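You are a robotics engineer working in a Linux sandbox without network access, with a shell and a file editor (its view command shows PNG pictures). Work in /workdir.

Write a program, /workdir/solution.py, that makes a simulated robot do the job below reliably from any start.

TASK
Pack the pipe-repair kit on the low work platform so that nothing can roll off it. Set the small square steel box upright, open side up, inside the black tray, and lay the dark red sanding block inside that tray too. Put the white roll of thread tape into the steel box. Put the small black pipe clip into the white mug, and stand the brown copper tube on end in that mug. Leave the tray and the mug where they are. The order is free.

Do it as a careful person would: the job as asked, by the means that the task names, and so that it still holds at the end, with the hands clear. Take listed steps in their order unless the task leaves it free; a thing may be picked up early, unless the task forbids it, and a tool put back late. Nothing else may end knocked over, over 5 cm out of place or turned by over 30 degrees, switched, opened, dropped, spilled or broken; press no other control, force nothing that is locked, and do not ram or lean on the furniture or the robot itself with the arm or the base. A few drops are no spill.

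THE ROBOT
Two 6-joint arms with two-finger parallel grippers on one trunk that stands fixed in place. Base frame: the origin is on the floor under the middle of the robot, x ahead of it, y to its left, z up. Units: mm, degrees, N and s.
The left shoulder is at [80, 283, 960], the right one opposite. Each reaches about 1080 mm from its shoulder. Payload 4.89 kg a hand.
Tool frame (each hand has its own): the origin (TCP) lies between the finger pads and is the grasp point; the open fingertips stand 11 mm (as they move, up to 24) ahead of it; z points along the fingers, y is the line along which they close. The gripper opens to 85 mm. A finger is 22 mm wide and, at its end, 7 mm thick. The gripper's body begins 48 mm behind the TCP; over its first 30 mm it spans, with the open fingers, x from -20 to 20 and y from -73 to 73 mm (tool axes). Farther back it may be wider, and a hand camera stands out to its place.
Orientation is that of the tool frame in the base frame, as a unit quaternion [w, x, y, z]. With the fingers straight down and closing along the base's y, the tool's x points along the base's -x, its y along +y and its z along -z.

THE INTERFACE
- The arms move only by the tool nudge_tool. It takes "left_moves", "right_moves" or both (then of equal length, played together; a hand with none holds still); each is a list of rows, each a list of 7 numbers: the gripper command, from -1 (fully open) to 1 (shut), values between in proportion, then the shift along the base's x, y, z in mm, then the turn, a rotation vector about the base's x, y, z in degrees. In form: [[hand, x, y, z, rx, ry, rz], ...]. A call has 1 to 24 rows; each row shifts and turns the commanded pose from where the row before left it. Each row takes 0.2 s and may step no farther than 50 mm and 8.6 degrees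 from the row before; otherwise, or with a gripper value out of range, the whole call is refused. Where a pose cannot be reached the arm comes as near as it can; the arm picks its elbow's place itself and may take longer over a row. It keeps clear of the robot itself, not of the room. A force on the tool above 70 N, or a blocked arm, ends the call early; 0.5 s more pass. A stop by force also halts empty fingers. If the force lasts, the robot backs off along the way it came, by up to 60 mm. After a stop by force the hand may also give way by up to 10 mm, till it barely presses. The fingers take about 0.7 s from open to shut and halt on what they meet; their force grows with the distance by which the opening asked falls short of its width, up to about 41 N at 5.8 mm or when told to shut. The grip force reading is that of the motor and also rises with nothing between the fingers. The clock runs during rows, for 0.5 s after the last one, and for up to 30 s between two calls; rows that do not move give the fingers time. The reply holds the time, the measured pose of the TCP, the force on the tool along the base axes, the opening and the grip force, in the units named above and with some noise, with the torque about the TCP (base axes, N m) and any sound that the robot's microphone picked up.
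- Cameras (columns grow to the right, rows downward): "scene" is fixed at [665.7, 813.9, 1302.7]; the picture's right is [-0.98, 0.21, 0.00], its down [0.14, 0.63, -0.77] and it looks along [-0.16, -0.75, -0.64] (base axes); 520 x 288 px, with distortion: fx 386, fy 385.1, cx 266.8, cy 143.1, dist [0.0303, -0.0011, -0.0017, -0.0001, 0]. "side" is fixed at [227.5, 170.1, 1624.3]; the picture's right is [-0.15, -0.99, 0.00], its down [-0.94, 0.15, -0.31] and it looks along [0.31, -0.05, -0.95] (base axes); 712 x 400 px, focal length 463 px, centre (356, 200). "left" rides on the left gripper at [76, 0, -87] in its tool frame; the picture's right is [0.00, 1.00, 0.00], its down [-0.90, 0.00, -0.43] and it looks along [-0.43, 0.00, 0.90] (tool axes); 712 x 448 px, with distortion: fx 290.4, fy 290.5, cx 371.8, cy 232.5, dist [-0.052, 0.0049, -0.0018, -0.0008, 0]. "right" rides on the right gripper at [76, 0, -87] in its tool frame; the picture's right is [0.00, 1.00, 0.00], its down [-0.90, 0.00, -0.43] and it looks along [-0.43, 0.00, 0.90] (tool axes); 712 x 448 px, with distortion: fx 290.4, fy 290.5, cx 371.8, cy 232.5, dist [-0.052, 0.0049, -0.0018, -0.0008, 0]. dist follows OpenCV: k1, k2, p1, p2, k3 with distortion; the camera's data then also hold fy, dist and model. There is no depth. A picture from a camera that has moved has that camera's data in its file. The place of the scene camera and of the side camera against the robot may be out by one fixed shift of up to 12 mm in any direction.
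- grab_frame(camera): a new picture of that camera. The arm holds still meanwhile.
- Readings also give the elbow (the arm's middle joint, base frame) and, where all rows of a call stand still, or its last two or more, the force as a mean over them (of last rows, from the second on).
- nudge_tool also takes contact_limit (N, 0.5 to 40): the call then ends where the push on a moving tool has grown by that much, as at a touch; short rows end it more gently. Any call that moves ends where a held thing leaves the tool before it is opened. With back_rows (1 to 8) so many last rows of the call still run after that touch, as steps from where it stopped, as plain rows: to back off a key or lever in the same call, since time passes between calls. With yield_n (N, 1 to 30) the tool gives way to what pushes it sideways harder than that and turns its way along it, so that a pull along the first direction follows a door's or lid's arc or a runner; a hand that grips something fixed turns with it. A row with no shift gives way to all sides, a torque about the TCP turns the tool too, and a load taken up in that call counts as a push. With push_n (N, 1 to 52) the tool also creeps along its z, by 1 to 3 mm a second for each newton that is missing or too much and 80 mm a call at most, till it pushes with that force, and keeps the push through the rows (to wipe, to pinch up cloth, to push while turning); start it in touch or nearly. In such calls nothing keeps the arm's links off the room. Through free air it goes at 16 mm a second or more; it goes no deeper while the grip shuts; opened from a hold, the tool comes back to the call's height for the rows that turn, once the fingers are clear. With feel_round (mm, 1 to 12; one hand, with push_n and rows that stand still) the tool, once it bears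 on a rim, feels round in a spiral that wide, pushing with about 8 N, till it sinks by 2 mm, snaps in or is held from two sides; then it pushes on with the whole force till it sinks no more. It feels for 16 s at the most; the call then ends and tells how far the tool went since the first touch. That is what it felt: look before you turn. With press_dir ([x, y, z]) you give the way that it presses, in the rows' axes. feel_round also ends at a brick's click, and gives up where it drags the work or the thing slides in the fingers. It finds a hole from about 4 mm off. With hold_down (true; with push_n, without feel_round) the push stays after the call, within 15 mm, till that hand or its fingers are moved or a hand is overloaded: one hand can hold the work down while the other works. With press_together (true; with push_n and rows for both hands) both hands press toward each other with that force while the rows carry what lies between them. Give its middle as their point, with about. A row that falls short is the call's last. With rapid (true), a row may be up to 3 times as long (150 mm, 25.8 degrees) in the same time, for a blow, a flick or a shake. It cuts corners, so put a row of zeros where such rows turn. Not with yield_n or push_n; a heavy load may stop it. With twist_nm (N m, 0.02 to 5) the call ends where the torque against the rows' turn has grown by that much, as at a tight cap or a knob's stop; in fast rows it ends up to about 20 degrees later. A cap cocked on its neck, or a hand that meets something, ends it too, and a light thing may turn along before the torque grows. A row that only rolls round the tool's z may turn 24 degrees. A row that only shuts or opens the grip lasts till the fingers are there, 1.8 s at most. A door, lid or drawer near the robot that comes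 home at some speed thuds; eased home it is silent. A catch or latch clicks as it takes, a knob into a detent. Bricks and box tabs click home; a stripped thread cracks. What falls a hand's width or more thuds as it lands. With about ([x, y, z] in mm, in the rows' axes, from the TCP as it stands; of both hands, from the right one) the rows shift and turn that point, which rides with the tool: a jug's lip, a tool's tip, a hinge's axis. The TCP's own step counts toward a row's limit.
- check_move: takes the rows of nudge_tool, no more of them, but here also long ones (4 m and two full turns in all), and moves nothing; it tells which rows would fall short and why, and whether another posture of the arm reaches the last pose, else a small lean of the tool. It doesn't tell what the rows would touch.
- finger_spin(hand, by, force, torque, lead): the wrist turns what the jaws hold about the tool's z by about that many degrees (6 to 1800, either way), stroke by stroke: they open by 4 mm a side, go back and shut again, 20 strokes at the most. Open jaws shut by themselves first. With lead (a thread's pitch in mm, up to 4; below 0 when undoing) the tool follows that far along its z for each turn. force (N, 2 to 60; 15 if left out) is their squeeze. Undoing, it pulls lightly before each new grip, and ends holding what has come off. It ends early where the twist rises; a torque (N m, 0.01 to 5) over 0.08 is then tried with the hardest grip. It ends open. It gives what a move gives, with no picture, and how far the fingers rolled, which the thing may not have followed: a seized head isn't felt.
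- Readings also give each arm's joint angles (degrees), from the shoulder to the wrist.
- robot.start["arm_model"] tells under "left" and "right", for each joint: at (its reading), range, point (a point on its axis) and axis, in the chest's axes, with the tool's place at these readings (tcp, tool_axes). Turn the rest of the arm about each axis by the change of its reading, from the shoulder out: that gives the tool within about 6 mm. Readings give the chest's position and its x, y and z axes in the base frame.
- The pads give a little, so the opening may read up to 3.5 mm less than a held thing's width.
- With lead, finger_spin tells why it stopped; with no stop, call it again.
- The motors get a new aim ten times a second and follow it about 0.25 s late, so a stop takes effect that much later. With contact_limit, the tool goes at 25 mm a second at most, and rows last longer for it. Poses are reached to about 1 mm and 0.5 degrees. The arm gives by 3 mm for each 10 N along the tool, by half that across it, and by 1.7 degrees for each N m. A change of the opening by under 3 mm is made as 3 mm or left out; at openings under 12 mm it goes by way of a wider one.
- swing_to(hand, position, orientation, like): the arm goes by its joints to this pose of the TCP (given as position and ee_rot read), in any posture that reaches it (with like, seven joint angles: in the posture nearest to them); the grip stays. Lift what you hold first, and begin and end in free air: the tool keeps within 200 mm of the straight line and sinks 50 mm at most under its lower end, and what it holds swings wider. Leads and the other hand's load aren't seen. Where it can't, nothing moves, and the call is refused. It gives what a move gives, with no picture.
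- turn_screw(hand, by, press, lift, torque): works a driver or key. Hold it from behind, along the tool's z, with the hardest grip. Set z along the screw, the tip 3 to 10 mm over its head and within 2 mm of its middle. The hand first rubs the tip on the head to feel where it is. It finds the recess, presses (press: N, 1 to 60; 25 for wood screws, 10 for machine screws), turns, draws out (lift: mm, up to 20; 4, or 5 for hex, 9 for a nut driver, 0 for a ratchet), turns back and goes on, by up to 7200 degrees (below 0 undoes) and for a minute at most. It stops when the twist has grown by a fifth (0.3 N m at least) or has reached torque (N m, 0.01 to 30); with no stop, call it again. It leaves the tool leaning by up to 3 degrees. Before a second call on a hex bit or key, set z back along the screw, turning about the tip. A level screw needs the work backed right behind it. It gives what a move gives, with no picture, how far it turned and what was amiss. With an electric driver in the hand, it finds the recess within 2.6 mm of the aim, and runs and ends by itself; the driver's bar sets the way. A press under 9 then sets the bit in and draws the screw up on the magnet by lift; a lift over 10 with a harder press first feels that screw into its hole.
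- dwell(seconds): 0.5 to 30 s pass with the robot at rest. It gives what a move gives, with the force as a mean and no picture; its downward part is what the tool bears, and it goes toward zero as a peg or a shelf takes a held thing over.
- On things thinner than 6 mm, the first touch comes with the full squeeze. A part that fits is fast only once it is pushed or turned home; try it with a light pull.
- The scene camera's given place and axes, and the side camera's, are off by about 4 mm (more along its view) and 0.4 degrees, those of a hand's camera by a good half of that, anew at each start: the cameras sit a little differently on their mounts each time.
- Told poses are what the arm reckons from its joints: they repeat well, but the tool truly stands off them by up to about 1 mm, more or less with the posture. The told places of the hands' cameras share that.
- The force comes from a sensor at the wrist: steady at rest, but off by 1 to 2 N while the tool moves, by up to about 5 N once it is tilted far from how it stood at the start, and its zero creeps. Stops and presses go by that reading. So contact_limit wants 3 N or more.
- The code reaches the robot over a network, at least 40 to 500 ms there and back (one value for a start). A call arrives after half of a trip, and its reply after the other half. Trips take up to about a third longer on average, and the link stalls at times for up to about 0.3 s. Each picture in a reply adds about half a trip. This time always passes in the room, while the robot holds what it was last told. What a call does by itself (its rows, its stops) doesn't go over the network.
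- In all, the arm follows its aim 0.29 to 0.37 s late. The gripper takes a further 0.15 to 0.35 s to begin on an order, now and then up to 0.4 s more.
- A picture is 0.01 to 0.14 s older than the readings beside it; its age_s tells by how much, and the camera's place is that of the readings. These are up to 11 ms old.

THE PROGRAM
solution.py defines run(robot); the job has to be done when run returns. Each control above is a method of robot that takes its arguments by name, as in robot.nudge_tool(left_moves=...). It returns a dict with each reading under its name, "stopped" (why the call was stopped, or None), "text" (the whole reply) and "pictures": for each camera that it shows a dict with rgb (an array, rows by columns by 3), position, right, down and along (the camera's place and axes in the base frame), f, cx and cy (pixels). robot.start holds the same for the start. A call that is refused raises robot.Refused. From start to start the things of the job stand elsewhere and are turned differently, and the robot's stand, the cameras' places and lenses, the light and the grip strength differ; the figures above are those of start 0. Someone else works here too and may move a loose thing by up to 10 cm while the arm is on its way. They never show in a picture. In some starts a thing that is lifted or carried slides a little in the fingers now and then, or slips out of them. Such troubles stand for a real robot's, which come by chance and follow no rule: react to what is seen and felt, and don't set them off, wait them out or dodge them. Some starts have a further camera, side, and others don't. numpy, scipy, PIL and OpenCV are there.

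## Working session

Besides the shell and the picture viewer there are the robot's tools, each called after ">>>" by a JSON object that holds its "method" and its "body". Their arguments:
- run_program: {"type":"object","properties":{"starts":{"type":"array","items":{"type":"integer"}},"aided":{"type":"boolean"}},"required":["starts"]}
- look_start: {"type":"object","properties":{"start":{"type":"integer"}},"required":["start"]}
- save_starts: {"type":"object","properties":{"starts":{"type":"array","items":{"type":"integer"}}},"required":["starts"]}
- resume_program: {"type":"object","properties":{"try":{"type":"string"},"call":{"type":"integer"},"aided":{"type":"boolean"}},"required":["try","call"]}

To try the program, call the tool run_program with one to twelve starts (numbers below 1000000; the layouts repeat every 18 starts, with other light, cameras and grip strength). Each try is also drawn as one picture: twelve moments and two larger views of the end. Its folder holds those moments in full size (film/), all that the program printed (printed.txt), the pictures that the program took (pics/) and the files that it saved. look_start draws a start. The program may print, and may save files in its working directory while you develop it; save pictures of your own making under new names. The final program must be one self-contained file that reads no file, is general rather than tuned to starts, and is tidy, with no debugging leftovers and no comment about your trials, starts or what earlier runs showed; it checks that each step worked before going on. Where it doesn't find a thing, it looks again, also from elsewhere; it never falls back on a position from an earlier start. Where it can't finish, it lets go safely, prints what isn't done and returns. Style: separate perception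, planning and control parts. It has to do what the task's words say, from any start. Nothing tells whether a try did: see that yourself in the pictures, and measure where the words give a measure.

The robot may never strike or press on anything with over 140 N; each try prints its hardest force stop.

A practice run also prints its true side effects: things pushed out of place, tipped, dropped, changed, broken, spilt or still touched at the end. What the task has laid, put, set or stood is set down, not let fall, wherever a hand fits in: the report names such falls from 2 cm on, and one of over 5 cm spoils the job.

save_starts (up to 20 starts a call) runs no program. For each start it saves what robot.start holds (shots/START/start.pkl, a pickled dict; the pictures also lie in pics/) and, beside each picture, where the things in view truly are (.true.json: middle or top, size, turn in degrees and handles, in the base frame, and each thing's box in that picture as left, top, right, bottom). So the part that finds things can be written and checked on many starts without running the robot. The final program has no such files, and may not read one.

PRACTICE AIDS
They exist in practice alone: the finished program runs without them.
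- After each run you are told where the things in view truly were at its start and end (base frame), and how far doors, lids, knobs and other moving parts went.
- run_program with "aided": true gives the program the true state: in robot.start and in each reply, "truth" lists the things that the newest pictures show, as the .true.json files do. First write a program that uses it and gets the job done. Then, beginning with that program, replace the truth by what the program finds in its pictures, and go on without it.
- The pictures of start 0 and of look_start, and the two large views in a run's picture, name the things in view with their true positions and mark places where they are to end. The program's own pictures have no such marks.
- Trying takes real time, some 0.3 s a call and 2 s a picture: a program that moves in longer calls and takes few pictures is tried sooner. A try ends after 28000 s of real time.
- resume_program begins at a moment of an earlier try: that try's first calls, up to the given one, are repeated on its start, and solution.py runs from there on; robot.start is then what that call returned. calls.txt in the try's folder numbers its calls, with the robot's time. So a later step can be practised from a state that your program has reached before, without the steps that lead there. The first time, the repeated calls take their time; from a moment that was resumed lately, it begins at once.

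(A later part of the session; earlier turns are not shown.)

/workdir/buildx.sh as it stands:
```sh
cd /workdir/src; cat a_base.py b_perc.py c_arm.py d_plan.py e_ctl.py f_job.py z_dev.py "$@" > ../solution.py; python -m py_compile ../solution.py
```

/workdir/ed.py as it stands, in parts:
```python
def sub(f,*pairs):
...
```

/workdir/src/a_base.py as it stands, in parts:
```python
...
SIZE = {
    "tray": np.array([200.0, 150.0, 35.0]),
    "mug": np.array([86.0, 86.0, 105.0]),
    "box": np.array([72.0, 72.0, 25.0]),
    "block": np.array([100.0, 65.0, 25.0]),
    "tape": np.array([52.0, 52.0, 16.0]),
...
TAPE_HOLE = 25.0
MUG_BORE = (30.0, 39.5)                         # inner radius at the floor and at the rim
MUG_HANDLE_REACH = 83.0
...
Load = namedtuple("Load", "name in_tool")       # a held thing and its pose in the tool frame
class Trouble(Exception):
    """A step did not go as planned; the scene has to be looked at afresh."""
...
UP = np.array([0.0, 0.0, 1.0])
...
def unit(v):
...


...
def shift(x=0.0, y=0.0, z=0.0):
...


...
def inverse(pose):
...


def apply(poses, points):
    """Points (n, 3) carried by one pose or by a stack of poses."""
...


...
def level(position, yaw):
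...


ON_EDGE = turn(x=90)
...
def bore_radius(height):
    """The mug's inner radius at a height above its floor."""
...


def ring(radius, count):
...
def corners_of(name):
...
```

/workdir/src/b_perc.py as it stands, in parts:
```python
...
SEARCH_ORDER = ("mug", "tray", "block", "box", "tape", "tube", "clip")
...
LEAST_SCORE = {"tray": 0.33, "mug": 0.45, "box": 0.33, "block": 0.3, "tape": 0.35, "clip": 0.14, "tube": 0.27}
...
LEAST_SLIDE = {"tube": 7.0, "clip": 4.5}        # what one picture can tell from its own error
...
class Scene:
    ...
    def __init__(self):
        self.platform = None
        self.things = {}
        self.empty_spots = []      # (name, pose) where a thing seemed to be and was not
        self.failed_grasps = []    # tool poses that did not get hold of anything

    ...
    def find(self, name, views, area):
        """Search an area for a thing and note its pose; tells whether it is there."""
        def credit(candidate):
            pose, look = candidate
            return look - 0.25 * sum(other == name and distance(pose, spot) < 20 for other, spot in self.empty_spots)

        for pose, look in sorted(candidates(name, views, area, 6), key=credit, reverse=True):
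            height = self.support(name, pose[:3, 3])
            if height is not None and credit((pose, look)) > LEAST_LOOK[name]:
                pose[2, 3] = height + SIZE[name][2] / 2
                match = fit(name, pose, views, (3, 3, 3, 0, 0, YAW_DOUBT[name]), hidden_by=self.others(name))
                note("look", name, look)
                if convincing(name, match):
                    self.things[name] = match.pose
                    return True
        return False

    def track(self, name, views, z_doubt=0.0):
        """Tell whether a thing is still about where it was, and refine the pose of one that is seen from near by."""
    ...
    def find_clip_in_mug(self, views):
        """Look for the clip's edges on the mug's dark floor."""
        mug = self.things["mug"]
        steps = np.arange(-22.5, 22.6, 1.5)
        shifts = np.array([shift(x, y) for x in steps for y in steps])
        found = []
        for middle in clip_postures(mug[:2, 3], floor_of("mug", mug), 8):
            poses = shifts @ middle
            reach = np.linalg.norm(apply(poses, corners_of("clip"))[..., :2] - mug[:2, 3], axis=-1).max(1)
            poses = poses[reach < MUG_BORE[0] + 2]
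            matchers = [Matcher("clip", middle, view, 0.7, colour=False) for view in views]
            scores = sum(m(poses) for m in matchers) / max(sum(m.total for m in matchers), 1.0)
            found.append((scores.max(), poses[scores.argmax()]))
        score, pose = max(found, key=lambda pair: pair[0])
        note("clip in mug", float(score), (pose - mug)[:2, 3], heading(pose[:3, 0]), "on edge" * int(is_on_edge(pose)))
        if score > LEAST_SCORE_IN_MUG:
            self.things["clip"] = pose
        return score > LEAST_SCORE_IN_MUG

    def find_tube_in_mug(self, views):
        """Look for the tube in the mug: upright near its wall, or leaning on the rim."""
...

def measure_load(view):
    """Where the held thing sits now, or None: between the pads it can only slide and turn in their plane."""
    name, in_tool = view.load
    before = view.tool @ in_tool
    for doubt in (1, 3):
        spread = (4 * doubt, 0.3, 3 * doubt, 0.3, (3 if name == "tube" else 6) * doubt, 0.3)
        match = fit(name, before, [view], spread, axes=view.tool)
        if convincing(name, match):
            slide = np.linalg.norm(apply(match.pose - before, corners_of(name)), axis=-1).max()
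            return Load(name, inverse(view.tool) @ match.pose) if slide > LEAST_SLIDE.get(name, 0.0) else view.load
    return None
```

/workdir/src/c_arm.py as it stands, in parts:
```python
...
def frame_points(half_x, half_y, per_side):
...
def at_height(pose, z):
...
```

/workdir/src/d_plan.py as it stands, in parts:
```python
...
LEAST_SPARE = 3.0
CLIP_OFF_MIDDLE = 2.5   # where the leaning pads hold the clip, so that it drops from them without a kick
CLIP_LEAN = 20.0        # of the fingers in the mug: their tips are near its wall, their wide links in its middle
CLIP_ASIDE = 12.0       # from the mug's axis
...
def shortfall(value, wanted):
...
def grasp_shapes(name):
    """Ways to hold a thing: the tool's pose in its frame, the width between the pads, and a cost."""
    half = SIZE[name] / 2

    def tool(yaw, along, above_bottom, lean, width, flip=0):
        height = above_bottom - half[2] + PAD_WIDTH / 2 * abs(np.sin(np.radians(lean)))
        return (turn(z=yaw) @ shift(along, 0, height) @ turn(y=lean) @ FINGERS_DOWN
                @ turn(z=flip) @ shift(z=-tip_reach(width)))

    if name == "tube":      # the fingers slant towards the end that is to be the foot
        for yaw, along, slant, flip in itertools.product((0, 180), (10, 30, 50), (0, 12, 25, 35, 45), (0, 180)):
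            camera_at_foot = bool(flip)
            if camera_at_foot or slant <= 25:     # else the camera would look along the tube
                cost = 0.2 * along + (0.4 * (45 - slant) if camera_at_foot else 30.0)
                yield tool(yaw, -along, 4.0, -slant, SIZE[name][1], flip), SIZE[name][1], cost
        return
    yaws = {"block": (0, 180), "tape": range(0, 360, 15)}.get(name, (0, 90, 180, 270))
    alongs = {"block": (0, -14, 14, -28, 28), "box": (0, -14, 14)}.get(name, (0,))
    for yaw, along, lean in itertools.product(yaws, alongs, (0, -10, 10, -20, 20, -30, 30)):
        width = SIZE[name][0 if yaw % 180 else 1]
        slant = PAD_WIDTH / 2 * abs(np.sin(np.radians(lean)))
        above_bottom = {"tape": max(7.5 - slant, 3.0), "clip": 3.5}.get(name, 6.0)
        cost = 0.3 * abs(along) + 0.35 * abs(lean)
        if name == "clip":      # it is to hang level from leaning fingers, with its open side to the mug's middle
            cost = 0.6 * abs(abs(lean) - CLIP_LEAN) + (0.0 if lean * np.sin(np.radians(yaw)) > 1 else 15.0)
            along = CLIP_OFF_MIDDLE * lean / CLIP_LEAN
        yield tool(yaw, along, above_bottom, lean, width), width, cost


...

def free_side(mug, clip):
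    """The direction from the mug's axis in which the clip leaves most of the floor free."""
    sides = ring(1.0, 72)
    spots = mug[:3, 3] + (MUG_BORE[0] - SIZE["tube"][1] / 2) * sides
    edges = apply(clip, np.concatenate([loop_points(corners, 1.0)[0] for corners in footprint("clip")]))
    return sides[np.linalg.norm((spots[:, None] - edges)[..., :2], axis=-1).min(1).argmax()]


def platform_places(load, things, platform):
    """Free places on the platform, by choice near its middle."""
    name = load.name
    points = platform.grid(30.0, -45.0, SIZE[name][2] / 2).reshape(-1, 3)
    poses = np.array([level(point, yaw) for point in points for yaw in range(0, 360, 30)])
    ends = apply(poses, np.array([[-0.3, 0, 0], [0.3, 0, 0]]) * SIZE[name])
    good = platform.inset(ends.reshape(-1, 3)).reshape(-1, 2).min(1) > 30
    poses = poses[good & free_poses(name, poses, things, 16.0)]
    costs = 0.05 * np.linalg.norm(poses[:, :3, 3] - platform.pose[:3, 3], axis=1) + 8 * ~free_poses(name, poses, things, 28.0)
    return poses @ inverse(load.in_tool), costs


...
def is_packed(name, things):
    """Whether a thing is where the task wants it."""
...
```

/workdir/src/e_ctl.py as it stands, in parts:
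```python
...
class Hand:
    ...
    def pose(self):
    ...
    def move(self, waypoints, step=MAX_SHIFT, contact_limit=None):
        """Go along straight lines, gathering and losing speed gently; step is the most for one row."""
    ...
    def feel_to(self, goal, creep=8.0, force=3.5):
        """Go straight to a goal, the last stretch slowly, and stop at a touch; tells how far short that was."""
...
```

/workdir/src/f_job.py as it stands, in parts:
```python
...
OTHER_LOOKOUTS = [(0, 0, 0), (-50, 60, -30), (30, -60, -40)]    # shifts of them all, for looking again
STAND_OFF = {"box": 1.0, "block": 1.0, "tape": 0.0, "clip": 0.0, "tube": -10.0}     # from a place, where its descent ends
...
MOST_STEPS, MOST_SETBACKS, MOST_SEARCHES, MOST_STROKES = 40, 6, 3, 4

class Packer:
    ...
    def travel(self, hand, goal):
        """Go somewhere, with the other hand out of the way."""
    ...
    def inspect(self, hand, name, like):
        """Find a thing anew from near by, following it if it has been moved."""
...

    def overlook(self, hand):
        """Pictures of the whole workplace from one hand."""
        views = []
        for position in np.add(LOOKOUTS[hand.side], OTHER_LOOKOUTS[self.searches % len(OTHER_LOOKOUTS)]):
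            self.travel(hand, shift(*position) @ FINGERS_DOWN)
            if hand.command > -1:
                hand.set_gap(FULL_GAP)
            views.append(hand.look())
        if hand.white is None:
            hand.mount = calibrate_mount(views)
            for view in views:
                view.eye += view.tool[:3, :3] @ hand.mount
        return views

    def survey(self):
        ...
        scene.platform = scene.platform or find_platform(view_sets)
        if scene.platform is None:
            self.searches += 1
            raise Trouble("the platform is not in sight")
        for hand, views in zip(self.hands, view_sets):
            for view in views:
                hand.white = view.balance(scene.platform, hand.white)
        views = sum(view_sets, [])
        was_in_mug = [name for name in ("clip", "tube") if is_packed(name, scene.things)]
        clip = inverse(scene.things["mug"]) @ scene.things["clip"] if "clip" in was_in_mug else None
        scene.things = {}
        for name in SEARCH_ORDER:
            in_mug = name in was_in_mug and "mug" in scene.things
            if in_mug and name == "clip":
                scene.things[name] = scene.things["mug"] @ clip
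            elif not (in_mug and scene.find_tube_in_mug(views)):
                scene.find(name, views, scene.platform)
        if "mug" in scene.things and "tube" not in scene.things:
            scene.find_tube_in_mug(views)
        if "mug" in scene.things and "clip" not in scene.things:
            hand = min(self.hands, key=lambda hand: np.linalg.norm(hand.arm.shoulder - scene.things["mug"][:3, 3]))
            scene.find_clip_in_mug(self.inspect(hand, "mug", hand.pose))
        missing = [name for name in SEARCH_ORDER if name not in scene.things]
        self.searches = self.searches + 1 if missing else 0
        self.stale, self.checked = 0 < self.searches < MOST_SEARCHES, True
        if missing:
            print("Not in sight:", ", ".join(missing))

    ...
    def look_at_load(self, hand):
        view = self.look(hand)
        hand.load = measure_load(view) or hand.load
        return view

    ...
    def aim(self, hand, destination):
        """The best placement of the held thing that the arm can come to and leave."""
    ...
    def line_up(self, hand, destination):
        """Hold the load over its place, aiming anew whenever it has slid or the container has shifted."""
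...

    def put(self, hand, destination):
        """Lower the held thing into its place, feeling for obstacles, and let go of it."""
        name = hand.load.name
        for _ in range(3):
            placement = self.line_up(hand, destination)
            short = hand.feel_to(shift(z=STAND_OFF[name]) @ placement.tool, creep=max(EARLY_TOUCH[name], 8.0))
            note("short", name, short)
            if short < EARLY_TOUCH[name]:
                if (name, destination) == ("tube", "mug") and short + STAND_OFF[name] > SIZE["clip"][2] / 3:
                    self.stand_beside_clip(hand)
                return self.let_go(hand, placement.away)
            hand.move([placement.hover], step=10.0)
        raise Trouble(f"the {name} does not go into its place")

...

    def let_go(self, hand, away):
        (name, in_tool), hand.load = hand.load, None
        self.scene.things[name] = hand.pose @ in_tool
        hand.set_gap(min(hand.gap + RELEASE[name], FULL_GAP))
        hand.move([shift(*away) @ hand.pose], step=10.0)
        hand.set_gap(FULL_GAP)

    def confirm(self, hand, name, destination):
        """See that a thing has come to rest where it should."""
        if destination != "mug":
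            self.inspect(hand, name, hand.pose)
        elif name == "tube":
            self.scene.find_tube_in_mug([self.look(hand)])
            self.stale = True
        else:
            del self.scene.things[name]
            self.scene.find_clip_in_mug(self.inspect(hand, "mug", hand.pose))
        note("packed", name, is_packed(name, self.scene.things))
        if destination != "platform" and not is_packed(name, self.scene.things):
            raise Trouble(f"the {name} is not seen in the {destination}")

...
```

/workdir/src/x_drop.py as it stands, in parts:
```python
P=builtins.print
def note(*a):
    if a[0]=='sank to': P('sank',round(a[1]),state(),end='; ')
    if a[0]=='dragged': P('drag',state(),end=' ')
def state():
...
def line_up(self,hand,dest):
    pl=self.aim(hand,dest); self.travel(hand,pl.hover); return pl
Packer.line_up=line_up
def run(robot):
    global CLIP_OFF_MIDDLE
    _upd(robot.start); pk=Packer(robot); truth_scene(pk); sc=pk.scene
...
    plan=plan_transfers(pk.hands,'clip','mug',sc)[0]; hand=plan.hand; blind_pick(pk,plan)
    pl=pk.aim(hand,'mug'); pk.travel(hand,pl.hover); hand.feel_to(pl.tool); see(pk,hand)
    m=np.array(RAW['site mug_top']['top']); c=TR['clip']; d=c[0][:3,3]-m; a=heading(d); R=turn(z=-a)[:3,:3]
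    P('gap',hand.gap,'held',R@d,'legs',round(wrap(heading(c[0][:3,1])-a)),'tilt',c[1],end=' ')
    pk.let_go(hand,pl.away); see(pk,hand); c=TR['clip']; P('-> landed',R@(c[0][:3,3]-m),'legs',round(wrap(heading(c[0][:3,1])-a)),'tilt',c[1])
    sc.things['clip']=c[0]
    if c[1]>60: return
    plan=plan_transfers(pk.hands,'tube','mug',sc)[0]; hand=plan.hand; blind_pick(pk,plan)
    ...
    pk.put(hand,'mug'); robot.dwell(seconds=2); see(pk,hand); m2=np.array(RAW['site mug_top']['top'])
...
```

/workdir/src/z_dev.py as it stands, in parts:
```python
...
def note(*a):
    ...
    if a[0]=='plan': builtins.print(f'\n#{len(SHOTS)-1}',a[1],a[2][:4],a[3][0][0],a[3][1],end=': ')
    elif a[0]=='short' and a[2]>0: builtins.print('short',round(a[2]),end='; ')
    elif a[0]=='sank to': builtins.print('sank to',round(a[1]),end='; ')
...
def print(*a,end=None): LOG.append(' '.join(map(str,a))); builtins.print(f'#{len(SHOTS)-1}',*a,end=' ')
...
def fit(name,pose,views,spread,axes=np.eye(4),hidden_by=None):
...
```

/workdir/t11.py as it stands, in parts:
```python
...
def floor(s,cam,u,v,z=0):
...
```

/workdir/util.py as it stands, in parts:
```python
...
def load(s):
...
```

>>> {"method": "run_program", "body": {"starts": [4,8,12,6], "aided": true}}

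```text
start 4: the program ran to its end; ended at 101 s after 49 calls; force stops 0; side effects: none; picture: runs/022_start4/film.png
truly, at the start (base frame, mm): steel back box middle [536.0, -46.0, 581.0], turned 136.0 degrees; tray top [619.0, 104.0, 573.0], turned 133.0 degrees; abrasive block middle [798.0, -70.0, 581.0], turned 57.0 degrees; thread tape roll middle [712.0, -13.0, 577.0], turned -64.0 degrees; steel back box top [536.0, -46.0, 572.0], turned 136.0 degrees; 20 mm black clip middle [819.0, -199.0, 575.0], turned -151.0 degrees; site mug top [484.0, 205.0, 575.0], turned 127.0 degrees; tarnished copper pipe middle [900.0, -198.0, 582.0], turned -44.0 degrees; patterned mug middle [473.0, 220.0, 622.0], turned 127.0 degrees; paperwork tray middle [619.0, 104.0, 586.0], turned 133.0 degrees
truly, at the end (base frame, mm): steel back box middle [536.0, -46.0, 582.0], turned 136.0 degrees; tray top [618.0, 104.0, 573.0], turned 133.0 degrees; abrasive block middle [797.0, -70.0, 581.0], turned 57.0 degrees; thread tape roll middle [711.0, -14.0, 577.0], turned -64.0 degrees; steel back box top [536.0, -46.0, 572.0], turned 136.0 degrees; 20 mm black clip middle [475.0, 212.0, 581.0], turned -125.0 degrees; site mug top [485.0, 205.0, 575.0], turned 127.0 degrees; tarnished copper pipe middle [499.0, 198.0, 695.0], turned -149.0 degrees; patterned mug middle [474.0, 220.0, 622.0], turned 127.0 degrees; paperwork tray middle [618.0, 104.0, 587.0], turned 133.0 degrees; hop-up platform middle [656.0, -15.0, 285.0], turned -60.0 degrees
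off 2.5 gap 28.1 held [12.6 -0.  73. ] legs 178 tilt 0 -> landed [ 5.4 -3.5  6. ] legs 166 tilt 0
drag c[-5.  6.] t[-9.  3.] 90 sank 11 c[-5.  6.] t[ 20. -10.] 93; drag c[-6.  7.] t[ 9. -6.] 92 sank 11 c[-7.  7.] t[20. -9.] 93; drag c[-8.  7.] t[10. -5.] 92 sank 1 c[-10.   7.] t[ 18. -10.] 93; err [ 2.1 -2.7  1. ] ->  [ 14.  -7. 120.] clip [-10.   7.   6.] mug [1. 0. 0.]

start 8: the program ran to its end; ended at 91 s after 43 calls; force stops 0; side effects: none; picture: runs/022_start8/film.png
truly, at the start (base frame, mm): steel back box middle [611.0, -117.0, 581.0], turned 137.0 degrees; tray top [625.0, 167.0, 573.0], turned 30.0 degrees; abrasive block middle [705.0, -44.0, 581.0], turned -132.0 degrees; thread tape roll middle [561.0, 10.0, 577.0], turned 149.0 degrees; steel back box top [611.0, -117.0, 572.0], turned 137.0 degrees; 20 mm black clip middle [747.0, -271.0, 575.0], turned -145.0 degrees; site mug top [515.0, 280.0, 575.0], turned 23.0 degrees; tarnished copper pipe middle [851.0, -196.0, 582.0], turned 89.0 degrees; patterned mug middle [533.0, 287.0, 621.0], turned 23.0 degrees; paperwork tray middle [625.0, 167.0, 586.0], turned 30.0 degrees
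truly, at the end (base frame, mm): steel back box middle [611.0, -117.0, 582.0], turned 137.0 degrees; tray top [624.0, 166.0, 573.0], turned 30.0 degrees; abrasive block middle [705.0, -45.0, 581.0], turned -132.0 degrees; thread tape roll middle [561.0, 10.0, 577.0], turned 149.0 degrees; steel back box top [611.0, -117.0, 572.0], turned 137.0 degrees; 20 mm black clip middle [507.0, 284.0, 581.0], turned -114.0 degrees; site mug top [518.0, 278.0, 575.0], turned 23.0 degrees; tarnished copper pipe middle [533.0, 276.0, 695.0], turned -150.0 degrees; patterned mug middle [535.0, 285.0, 622.0], turned 23.0 degrees; paperwork tray middle [624.0, 166.0, 586.0], turned 30.0 degrees
off 2.5 gap 28.1 held [12.1  0.  73. ] legs -176 tilt 0 -> landed [ 8.9 -0.3  6. ] legs -179 tilt 0
drag c[-9.  5.] t[-10.   6.] 90 sank 12 c[-10.   5.] t[17. -3.] 90; drag c[-11.   5.] t[5. 1.] 90 sank 0 c[-11.   6.] t[16. -2.] 89; err [ 0.4  0.8 -0.9] ->  [ 15.  -2. 120.] clip [-11.   6.   6.] mug [ 3. -2.  0.]

start 12: the program ran to its end; ended at 108 s after 57 calls; force stops 0; side effects: none; picture: runs/022_start12/film.png
truly, at the start (base frame, mm): steel back box middle [630.0, -53.0, 581.0], turned -45.0 degrees; tray top [664.0, 172.0, 573.0], turned -45.0 degrees; abrasive block middle [773.0, 36.0, 581.0], turned -92.0 degrees; thread tape roll middle [694.0, -142.0, 577.0], turned -45.0 degrees; steel back box top [630.0, -53.0, 572.0], turned -45.0 degrees; 20 mm black clip middle [871.0, -141.0, 575.0], turned -107.0 degrees; site mug top [435.0, 278.0, 575.0], turned -132.0 degrees; tarnished copper pipe middle [813.0, -44.0, 582.0], turned 53.0 degrees; patterned mug middle [422.0, 264.0, 622.0], turned -132.0 degrees; paperwork tray middle [664.0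, 172.0, 586.0], turned -45.0 degrees
truly, at the end (base frame, mm): steel back box middle [629.0, -53.0, 583.0], turned -45.0 degrees; tray top [663.0, 170.0, 573.0], turned -45.0 degrees; abrasive block middle [771.0, 34.0, 582.0], turned -92.0 degrees; thread tape roll middle [693.0, -143.0, 578.0], turned -45.0 degrees; steel back box top [629.0, -53.0, 573.0], turned -45.0 degrees; 20 mm black clip middle [433.0, 285.0, 582.0], turned -57.0 degrees; site mug top [439.0, 274.0, 576.0], turned -134.0 degrees; tarnished copper pipe middle [448.0, 261.0, 696.0], turned -150.0 degrees; patterned mug middle [427.0, 261.0, 623.0], turned -134.0 degrees; paperwork tray middle [663.0, 170.0, 587.0], turned -45.0 degrees
off 2.5 gap 26.0 held [13.  0. 64.] legs -92 tilt 0 -> landed [ 8.4 -1.8  6. ] legs -89 tilt 0
drag c[-4.  8.] t[-9.  8.] 90 sank 12 c[-3.  9.] t[  9. -17.] 92; drag c[-4. 10.] t[ 2. -8.] 91 sank 12 c[-4. 11.] t[  8. -16.] 92; drag c[-5. 11.] t[ 1. -7.] 91 sank 11 c[-6. 11.] t[  8. -15.] 92; drag c[-6. 11.] t[ 1. -5.] 91 sank 1 c[-7. 11.] t[  7. -14.] 91; err [-2.  -2.  -2.8] ->  [  9. -13. 120.] clip [-6. 11.  6.] mug [ 4. -4.  1.]

start 6: the program ran to its end; ended at 104 s after 57 calls; force stops 0; side effects: none; picture: runs/022_start6/film.png
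truly, at the start (base frame, mm): steel back box middle [535.0, -36.0, 581.0], turned 35.0 degrees; tray top [638.0, 178.0, 573.0], turned 39.0 degrees; abrasive block middle [715.0, 13.0, 581.0], turned -114.0 degrees; thread tape roll middle [659.0, -178.0, 577.0], turned -45.0 degrees; steel back box top [535.0, -36.0, 572.0], turned 35.0 degrees; 20 mm black clip middle [867.0, -125.0, 575.0], turned -169.0 degrees; site mug top [457.0, 264.0, 575.0], turned -169.0 degrees; tarnished copper pipe middle [763.0, -176.0, 582.0], turned -43.0 degrees; paperwork tray middle [638.0, 178.0, 586.0], turned 39.0 degrees
truly, at the end (base frame, mm): steel back box middle [535.0, -36.0, 582.0], turned 35.0 degrees; tray top [638.0, 178.0, 573.0], turned 38.0 degrees; abrasive block middle [715.0, 13.0, 581.0], turned -114.0 degrees; thread tape roll middle [659.0, -178.0, 577.0], turned -45.0 degrees; steel back box top [535.0, -36.0, 572.0], turned 35.0 degrees; 20 mm black clip middle [453.0, 273.0, 581.0], turned -111.0 degrees; site mug top [459.0, 265.0, 575.0], turned -169.0 degrees; tarnished copper pipe middle [441.0, 241.0, 705.0], turned -109.0 degrees; patterned mug middle [441.0, 261.0, 622.0], turned -169.0 degrees; paperwork tray middle [638.0, 178.0, 586.0], turned 38.0 degrees
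off 2.5 gap 28.1 held [11.4 -0.  72. ] legs 178 tilt 0 -> landed [ 7.1 -5.9  6. ] legs -162 tilt 0
drag c[-3.  9.] t[-12.  -3.] 90 sank 12 c[-3.  8.] t[17.  1.] 90; drag c[-4.  8.] t[ 5. -2.] 90 sank 12 c[-4.  8.] t[17.  1.] 90; drag c[-6.  8.] t[ 4. -1.] 90 sank 12 c[-6.  8.] t[17.  1.] 89; drag c[-7.  7.] t[ 5. -1.] 89 sank 12 c[-7.  7.] t[17.  0.] 90; err [-0.3 -1.9 -0.3] ->  [-18. -24. 130.] clip [-6.  8.  6.] mug [2. 1. 0.]
```

```bash
cd /workdir && python - <<'E'
from ed import sub
s=open('src/d_plan.py').read()
a=s.index('def free_side'); b=s.index('def platform_places')
s=s[:a]+'''def plan_room_in_mug(mug, clip):
    """The shift of the clip that leaves the tube most room on the mug's floor, and the side on which that room is."""
    outline_points = frame_points(*SIZE["clip"][:2] / 2, 14)
    outline_points = outline_points[(outline_points[:, 1] < SIZE["clip"][1] / 2) | (np.abs(outline_points[:, 0]) > 9)]
    edges = np.concatenate([apply(clip, outline_points + z * UP) for z in SIZE["clip"][2] * np.array([-0.5, 0.5])])
    shifts = np.array(list(itertools.product(range(-16, 17), range(-16, 17), [0])), float)
    edges = (edges - mug[:3, 3] + shifts[:, None])[..., :2]
    reach = np.linalg.norm(edges, axis=-1).max(1)
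    sides = ring(1.0, 48)
    spots = sides[:, None, :2] * (MUG_BORE[0] - SIZE["tube"][1] / 2)
    room = np.array([np.linalg.norm(spot - edges, axis=-1).min(1) for spot in spots]) - SIZE["tube"][1] / 2
    merit = np.minimum(room, 3.0) + 0.05 * room - 0.15 * np.linalg.norm(shifts, axis=1) - 2.0 * shortfall(MUG_BORE[0], reach)
    side, best = np.unravel_index(merit.argmax(), merit.shape)
    return shifts[best], sides[side]


'''+s[b:]
open('src/d_plan.py','w').write(s)
sub('d_plan.py','''CLIP_OFF_MIDDLE = 2.5   # where the leaning pads hold the clip, so that it drops from them without a kick
''','','''            along = CLIP_OFF_MIDDLE * lean / CLIP_LEAN
''','')
sub('a_base.py','MUG_BORE = (30.0, 39.5) ','MUG_BORE = (29.3, 39.5) ')

s=open('src/b_perc.py').read()
a=s.index('def measure_load')
s=s[:a]+'''def measure_load(view):
    """How the held thing sits now: between the pads it can only slide and turn in their plane."""
    name, in_tool = view.load
    before = view.tool @ in_tool

    def slide(match):
        return np.linalg.norm(apply(match.pose - before, corners_of(name)), axis=-1).max()

    spread = np.array([4, 0.3, 3, 0.3, 3 if name == "tube" else 6, 0.3])
    matches = [fit(name, shift(z=-sunk) @ before, [view], spread * [doubt, 1, doubt, 1, doubt, 1], axes=view.tool)
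               for sunk, doubt in ((0, 1), (9, 1), (0, 3))]
    best = max(matches, key=lambda match: match.score - 0.005 * slide(match))
    note("load", name, [round(m.score, 2) for m in matches], "slid", float(slide(best)))
    if best.seen > 0.2 and best.score > LEAST_SCORE[name] and slide(best) > LEAST_SLIDE.get(name, 0.0):
        return Load(name, inverse(view.tool) @ best.pose)
    return view.load


'''
open('src/b_perc.py','w').write(s)
sub('b_perc.py','''        self.things = {}
''','''        self.things = {}
        self.clip_in_mug = None    # once the clip was seen in there: its pose, counted from the mug's middle
''','''                    self.things[name] = match.pose
                    return True
''','''                    self.things[name] = match.pose
                    if name == "mug" and self.clip_in_mug is not None:
                        self.things["clip"] = shift(*match.pose[:3, 3]) @ self.clip_in_mug
                    return True
''','''            self.things["clip"] = pose
''','''            self.things["clip"], self.clip_in_mug = pose, shift(*-mug[:3, 3]) @ pose
''','MUG_BORE[0] + 2]','MUG_BORE[0] + 2.5]')

s=open('src/f_job.py').read()
a=s.index('    def put('); b=s.index('    def let_go')
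s=s[:a]+'''    def lower(self, hand, destination):
        """Lower the held thing into its place, feeling for obstacles; gives the placement and the height left."""
        name = hand.load.name
        for _ in range(3):
            placement = self.line_up(hand, destination)
            beyond, early = OVERRUN[name], EARLY_TOUCH[name]
            height = hand.feel_to(shift(z=-beyond) @ placement.tool, creep=max(early + beyond, 8.0)) - beyond
            note("short", name, height)
            if height < early:
                return placement, height
            hand.move([placement.hover], step=10.0)
        raise Trouble(f"the {name} does not go into its place")

    def put(self, hand, destination):
        placement, height = self.lower(hand, destination)
        if (hand.load.name, destination) == ("tube", "mug"):
            for tries_left in reversed(range(MOST_STROKES + 1)):
                if height < ON_FLOOR or (self.pass_clip(hand, height) if tries_left else self.stand_on_clip(hand)):
                    break
                hand.move([at_height(hand.pose, placement.hover[2, 3])], step=10.0)
                placement, height = self.lower(hand, destination)
        self.let_go(hand, placement.away)

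    def pass_clip(self, hand, height):
        """With the tube's foot on the clip at this height, draw the clip aside and take the tube down along the wall
        opposite; tells whether it came to the floor."""
        mug = self.scene.things["mug"]
        draw, side = plan_room_in_mug(mug, self.scene.things.get("clip", mug))
        on_floor, above = shift(z=-height) @ hand.pose, height + 7.0

        def moved(pose, aside, up):
            return shift(*(aside * side + up * UP)) @ pose

        if np.linalg.norm(draw) > 1:
            pressing = shift(z=-1.5) @ hand.pose
            hand.move([pressing, shift(*unit(draw) * min(np.linalg.norm(draw) + 6, 14)) @ pressing], step=2.5)
            note("dragged", draw, side)
        hand.move([at_height(hand.pose, on_floor[2, 3] + above), moved(on_floor, 11.0, above)], step=5.0)
        hand.feel_to(moved(on_floor, bore_radius(above) - SIZE["tube"][1] / 2 + 3.0, above))
        hand.feel_to(moved(hand.pose, -0.06 * above, -above - 10.0), creep=above + 10.0, force=5.0)
        left = hand.pose[2, 3] - on_floor[2, 3]
        note("sank to", left, "from", height)
        return left < ON_FLOOR or left + 7.0 < height < 20.0

    def stand_on_clip(self, hand):
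        """Where the tube does not get past the clip, it stands squarely on it."""
        mug = self.scene.things["mug"]
        clip = self.scene.things.get("clip", mug)
        aside = ((clip - mug)[:3, 3] + plan_room_in_mug(mug, clip)[0] / 2) * [1, 1, 0]
        lifted = shift(z=7.0) @ hand.pose
        hand.move([lifted, shift(*aside) @ lifted], step=5.0)
        hand.feel_to(shift(z=-45.0) @ hand.pose, creep=45.0)
        return True

'''+s[b:]
open('src/f_job.py','w').write(s)
sub('f_job.py','''STAND_OFF = {"box": 1.0, "block": 1.0, "tape": 0.0, "clip": 0.0, "tube": -10.0}     # from a place, where its descent ends
EARLY_TOUCH = {"box": 5.0, "block": 5.0, "tape": 2.5, "clip": 12.0, "tube": 60.0}   # a touch before that is an obstacle
''','''OVERRUN = {"box": 4.0, "block": 4.0, "tape": 0.0, "clip": 0.0, "tube": 10.0}        # how far below a place it is felt for
EARLY_TOUCH = {"box": 6.0, "block": 6.0, "tape": 2.5, "clip": 12.0, "tube": 45.0}   # a touch higher above it is an obstacle
ON_FLOOR = 5.0          # a tube that stops lower than this has not met the clip
''','40, 6, 3, 4','40, 6, 3, 4',
'''        hand.load = measure_load(view) or hand.load
''','''        hand.load = measure_load(view)
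''',
'''        was_in_mug = [name for name in ("clip", "tube") if is_packed(name, scene.things)]
        clip = inverse(scene.things["mug"]) @ scene.things["clip"] if "clip" in was_in_mug else None
        scene.things = {}
        for name in SEARCH_ORDER:
            in_mug = name in was_in_mug and "mug" in scene.things
            if in_mug and name == "clip":
                scene.things[name] = scene.things["mug"] @ clip
            elif not (in_mug and scene.find_tube_in_mug(views)):
                scene.find(name, views, scene.platform)
        if "mug" in scene.things and "tube" not in scene.things:
            scene.find_tube_in_mug(views)
        if "mug" in scene.things and "clip" not in scene.things:
            hand = min(self.hands, key=lambda hand: np.linalg.norm(hand.arm.shoulder - scene.things["mug"][:3, 3]))
            scene.find_clip_in_mug(self.inspect(hand, "mug", hand.pose))
''','''        tube_was_packed = is_packed("tube", scene.things)
        scene.things = {}
        for name in SEARCH_ORDER:
            if name == "tube" and tube_was_packed and "mug" in scene.things:
                scene.find_tube_in_mug(views)
            if name not in scene.things:
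                scene.find(name, views, scene.platform)
        if "mug" in scene.things and "tube" not in scene.things:
            scene.find_tube_in_mug(views)
        if "mug" in scene.things and "clip" not in scene.things:
            self.look_into_mug(self.hands[0])
''',
'''    def overlook(self, hand):''','''    def look_into_mug(self, first):
        """Look for the clip in the mug; one hand may not come steeply enough above it to see its floor."""
        for hand in sorted(self.hands, key=lambda hand: hand is not first):
            if self.scene.find_clip_in_mug(self.inspect(hand, "mug", hand.pose)):
                return

    def overlook(self, hand):''',
'''            self.scene.find_clip_in_mug(self.inspect(hand, "mug", hand.pose))
        note("packed"''','''            self.look_into_mug(hand)
        note("packed"''')
sub('z_dev.py',"""    elif a[0]=='short' and a[2]>0: builtins.print('short',round(a[2]),end='; ')""","""    elif a[0]=='short' and a[2]!=0: builtins.print('h',round(a[2]),end='; ')
    elif a[0]=='load' and a[4]>6: builtins.print('slid',a[2],round(a[4]),end='; ')""")
sub('x_drop.py',"    global CLIP_OFF_MIDDLE\n","","    CLIP_OFF_MIDDLE=2.5; P('off',CLIP_OFF_MIDDLE,end=' ')\n","",
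"P('drag',state(),end=' ')","P('drag',a[1][:2],a[2][:2],state(),end=' ')",
"pl=pk.aim(hand,'mug'); pk.travel(hand,pl.hover); hand.feel_to(pl.tool)","pl=pk.aim(hand,'mug'); pk.travel(hand,pl.hover); hand.feel_to(shift(*(-pl.tool[:3,2]*(9,16)[int(robot.start['right_position'][0]*10)%2]))@pl.tool)",
"    pl=self.aim(hand,dest); self.travel(hand,pl.hover); return pl","    pl=self.aim(hand,dest); self.travel(hand,pl.hover)\n    if hand.white is not None: self.look_at_load(hand); pl=self.aim(hand,dest); hand.move([pl.hover],step=10.)\n    hand.white=np.array([5.2,.15,.2],np.float32); return pl")
E
./buildx.sh x_lib.py x_drop.py; export OMP_NUM_THREADS=1; cat > t24.py <<'E'
from pdev import *
for p,yaw in (((-3,9),-111),((-7,7),128),((4.5,4.5),-96),((6,7.5),-88),((0,0),0),((0,-11),0),((0,-8),0),((3,-8),10),((0,9),0)):
    t=time.time(); print(p,yaw,plan_room_in_mug(np.eye(4),level((*p,0),yaw)),round(time.time()-t,2))
for p,yaw in (((1,-16),176),((0,6),168),((0,0),0),((8,0),0)):
    print(p,yaw,plan_room_in_mug(np.eye(4),level((*p,0),yaw)@ON_EDGE))
E
python t24.py
```

```text
(-3, 9) -111 (array([-7., -3.,  0.]), array([ 0.97, -0.26,  0.  ])) 0.26
(-7, 7) 128 (array([16.,  1.,  0.]), array([-0.79, -0.61,  0.  ])) 0.26
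(4.5, 4.5) -96 (array([-16.,  -2.,   0.]), array([1., 0., 0.])) 0.26
(6, 7.5) -88 (array([ 7., -7.,  0.]), array([-1.,  0.,  0.])) 0.26
(0, 0) 0 (array([  0., -11.,   0.]), array([0., 1., 0.])) 0.26
(0, -11) 0 (array([0., 0., 0.]), array([0., 1., 0.])) 0.26
(0, -8) 0 (array([ 0., -3.,  0.]), array([0., 1., 0.])) 0.26
(3, -8) 10 (array([ 0., -3.,  0.]), array([-0.13,  0.99,  0.  ])) 0.25
(0, 9) 0 (array([0., 4., 0.]), array([-0., -1.,  0.])) 0.25
(1, -16) 176 (array([0., 0., 0.]), array([0.13, 0.99, 0.  ]))
(0, 6) 168 (array([0., 2., 0.]), array([-0.26, -0.97,  0.  ]))
(0, 0) 0 (array([ 0., -8.,  0.]), array([0., 1., 0.]))
(8, 0) 0 (array([6., 0., 0.]), array([-1.,  0.,  0.]))
```

```bash
cd /workdir && ls && wc -l src/*.py && cat build.sh buildx.sh
```

```text
__pycache__
build.sh
buildx.sh
cal.pkl
devlib.py
ed.py
pdev.py
pics
runs
shots
show.py
solution.py
src
src_v1
start0
stats.pkl
t1.py
t10.py
t11.py
t12.py
t13.py
t14.py
t15.py
t16.py
t17.py
t18.py
t19.py
t2.py
t20.py
t21.py
t22.py
t23.py
t24.py
t3.py
t4.py
t5.py
t6.py
t7.py
t8.py
t9.py
util.py
view
  206 src/a_base.py
  587 src/b_perc.py
  164 src/c_arm.py
   61 src/collect.py
  261 src/d_plan.py
  110 src/e_ctl.py
  360 src/f_job.py
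   14 src/x_chk.py
   26 src/x_drop.py
   18 src/x_lib.py
   28 src/x_probe.py
    6 src/x_res.py
   21 src/x_stroke.py
   16 src/x_stroke2.py
   60 src/z_dev.py
 1938 total
#!/bin/sh
cd /workdir/src
if [ "$1" = final ]; then cat a_base.py b_perc.py c_arm.py d_plan.py e_ctl.py f_job.py | grep -v '^ *note(' > ../solution.py
else cat a_base.py b_perc.py c_arm.py d_plan.py e_ctl.py f_job.py z_dev.py > ../solution.py; fi
python -m py_compile ../solution.py
cd /workdir/src; cat a_base.py b_perc.py c_arm.py d_plan.py e_ctl.py f_job.py z_dev.py "$@" > ../solution.py; python -m py_compile ../solution.py
```

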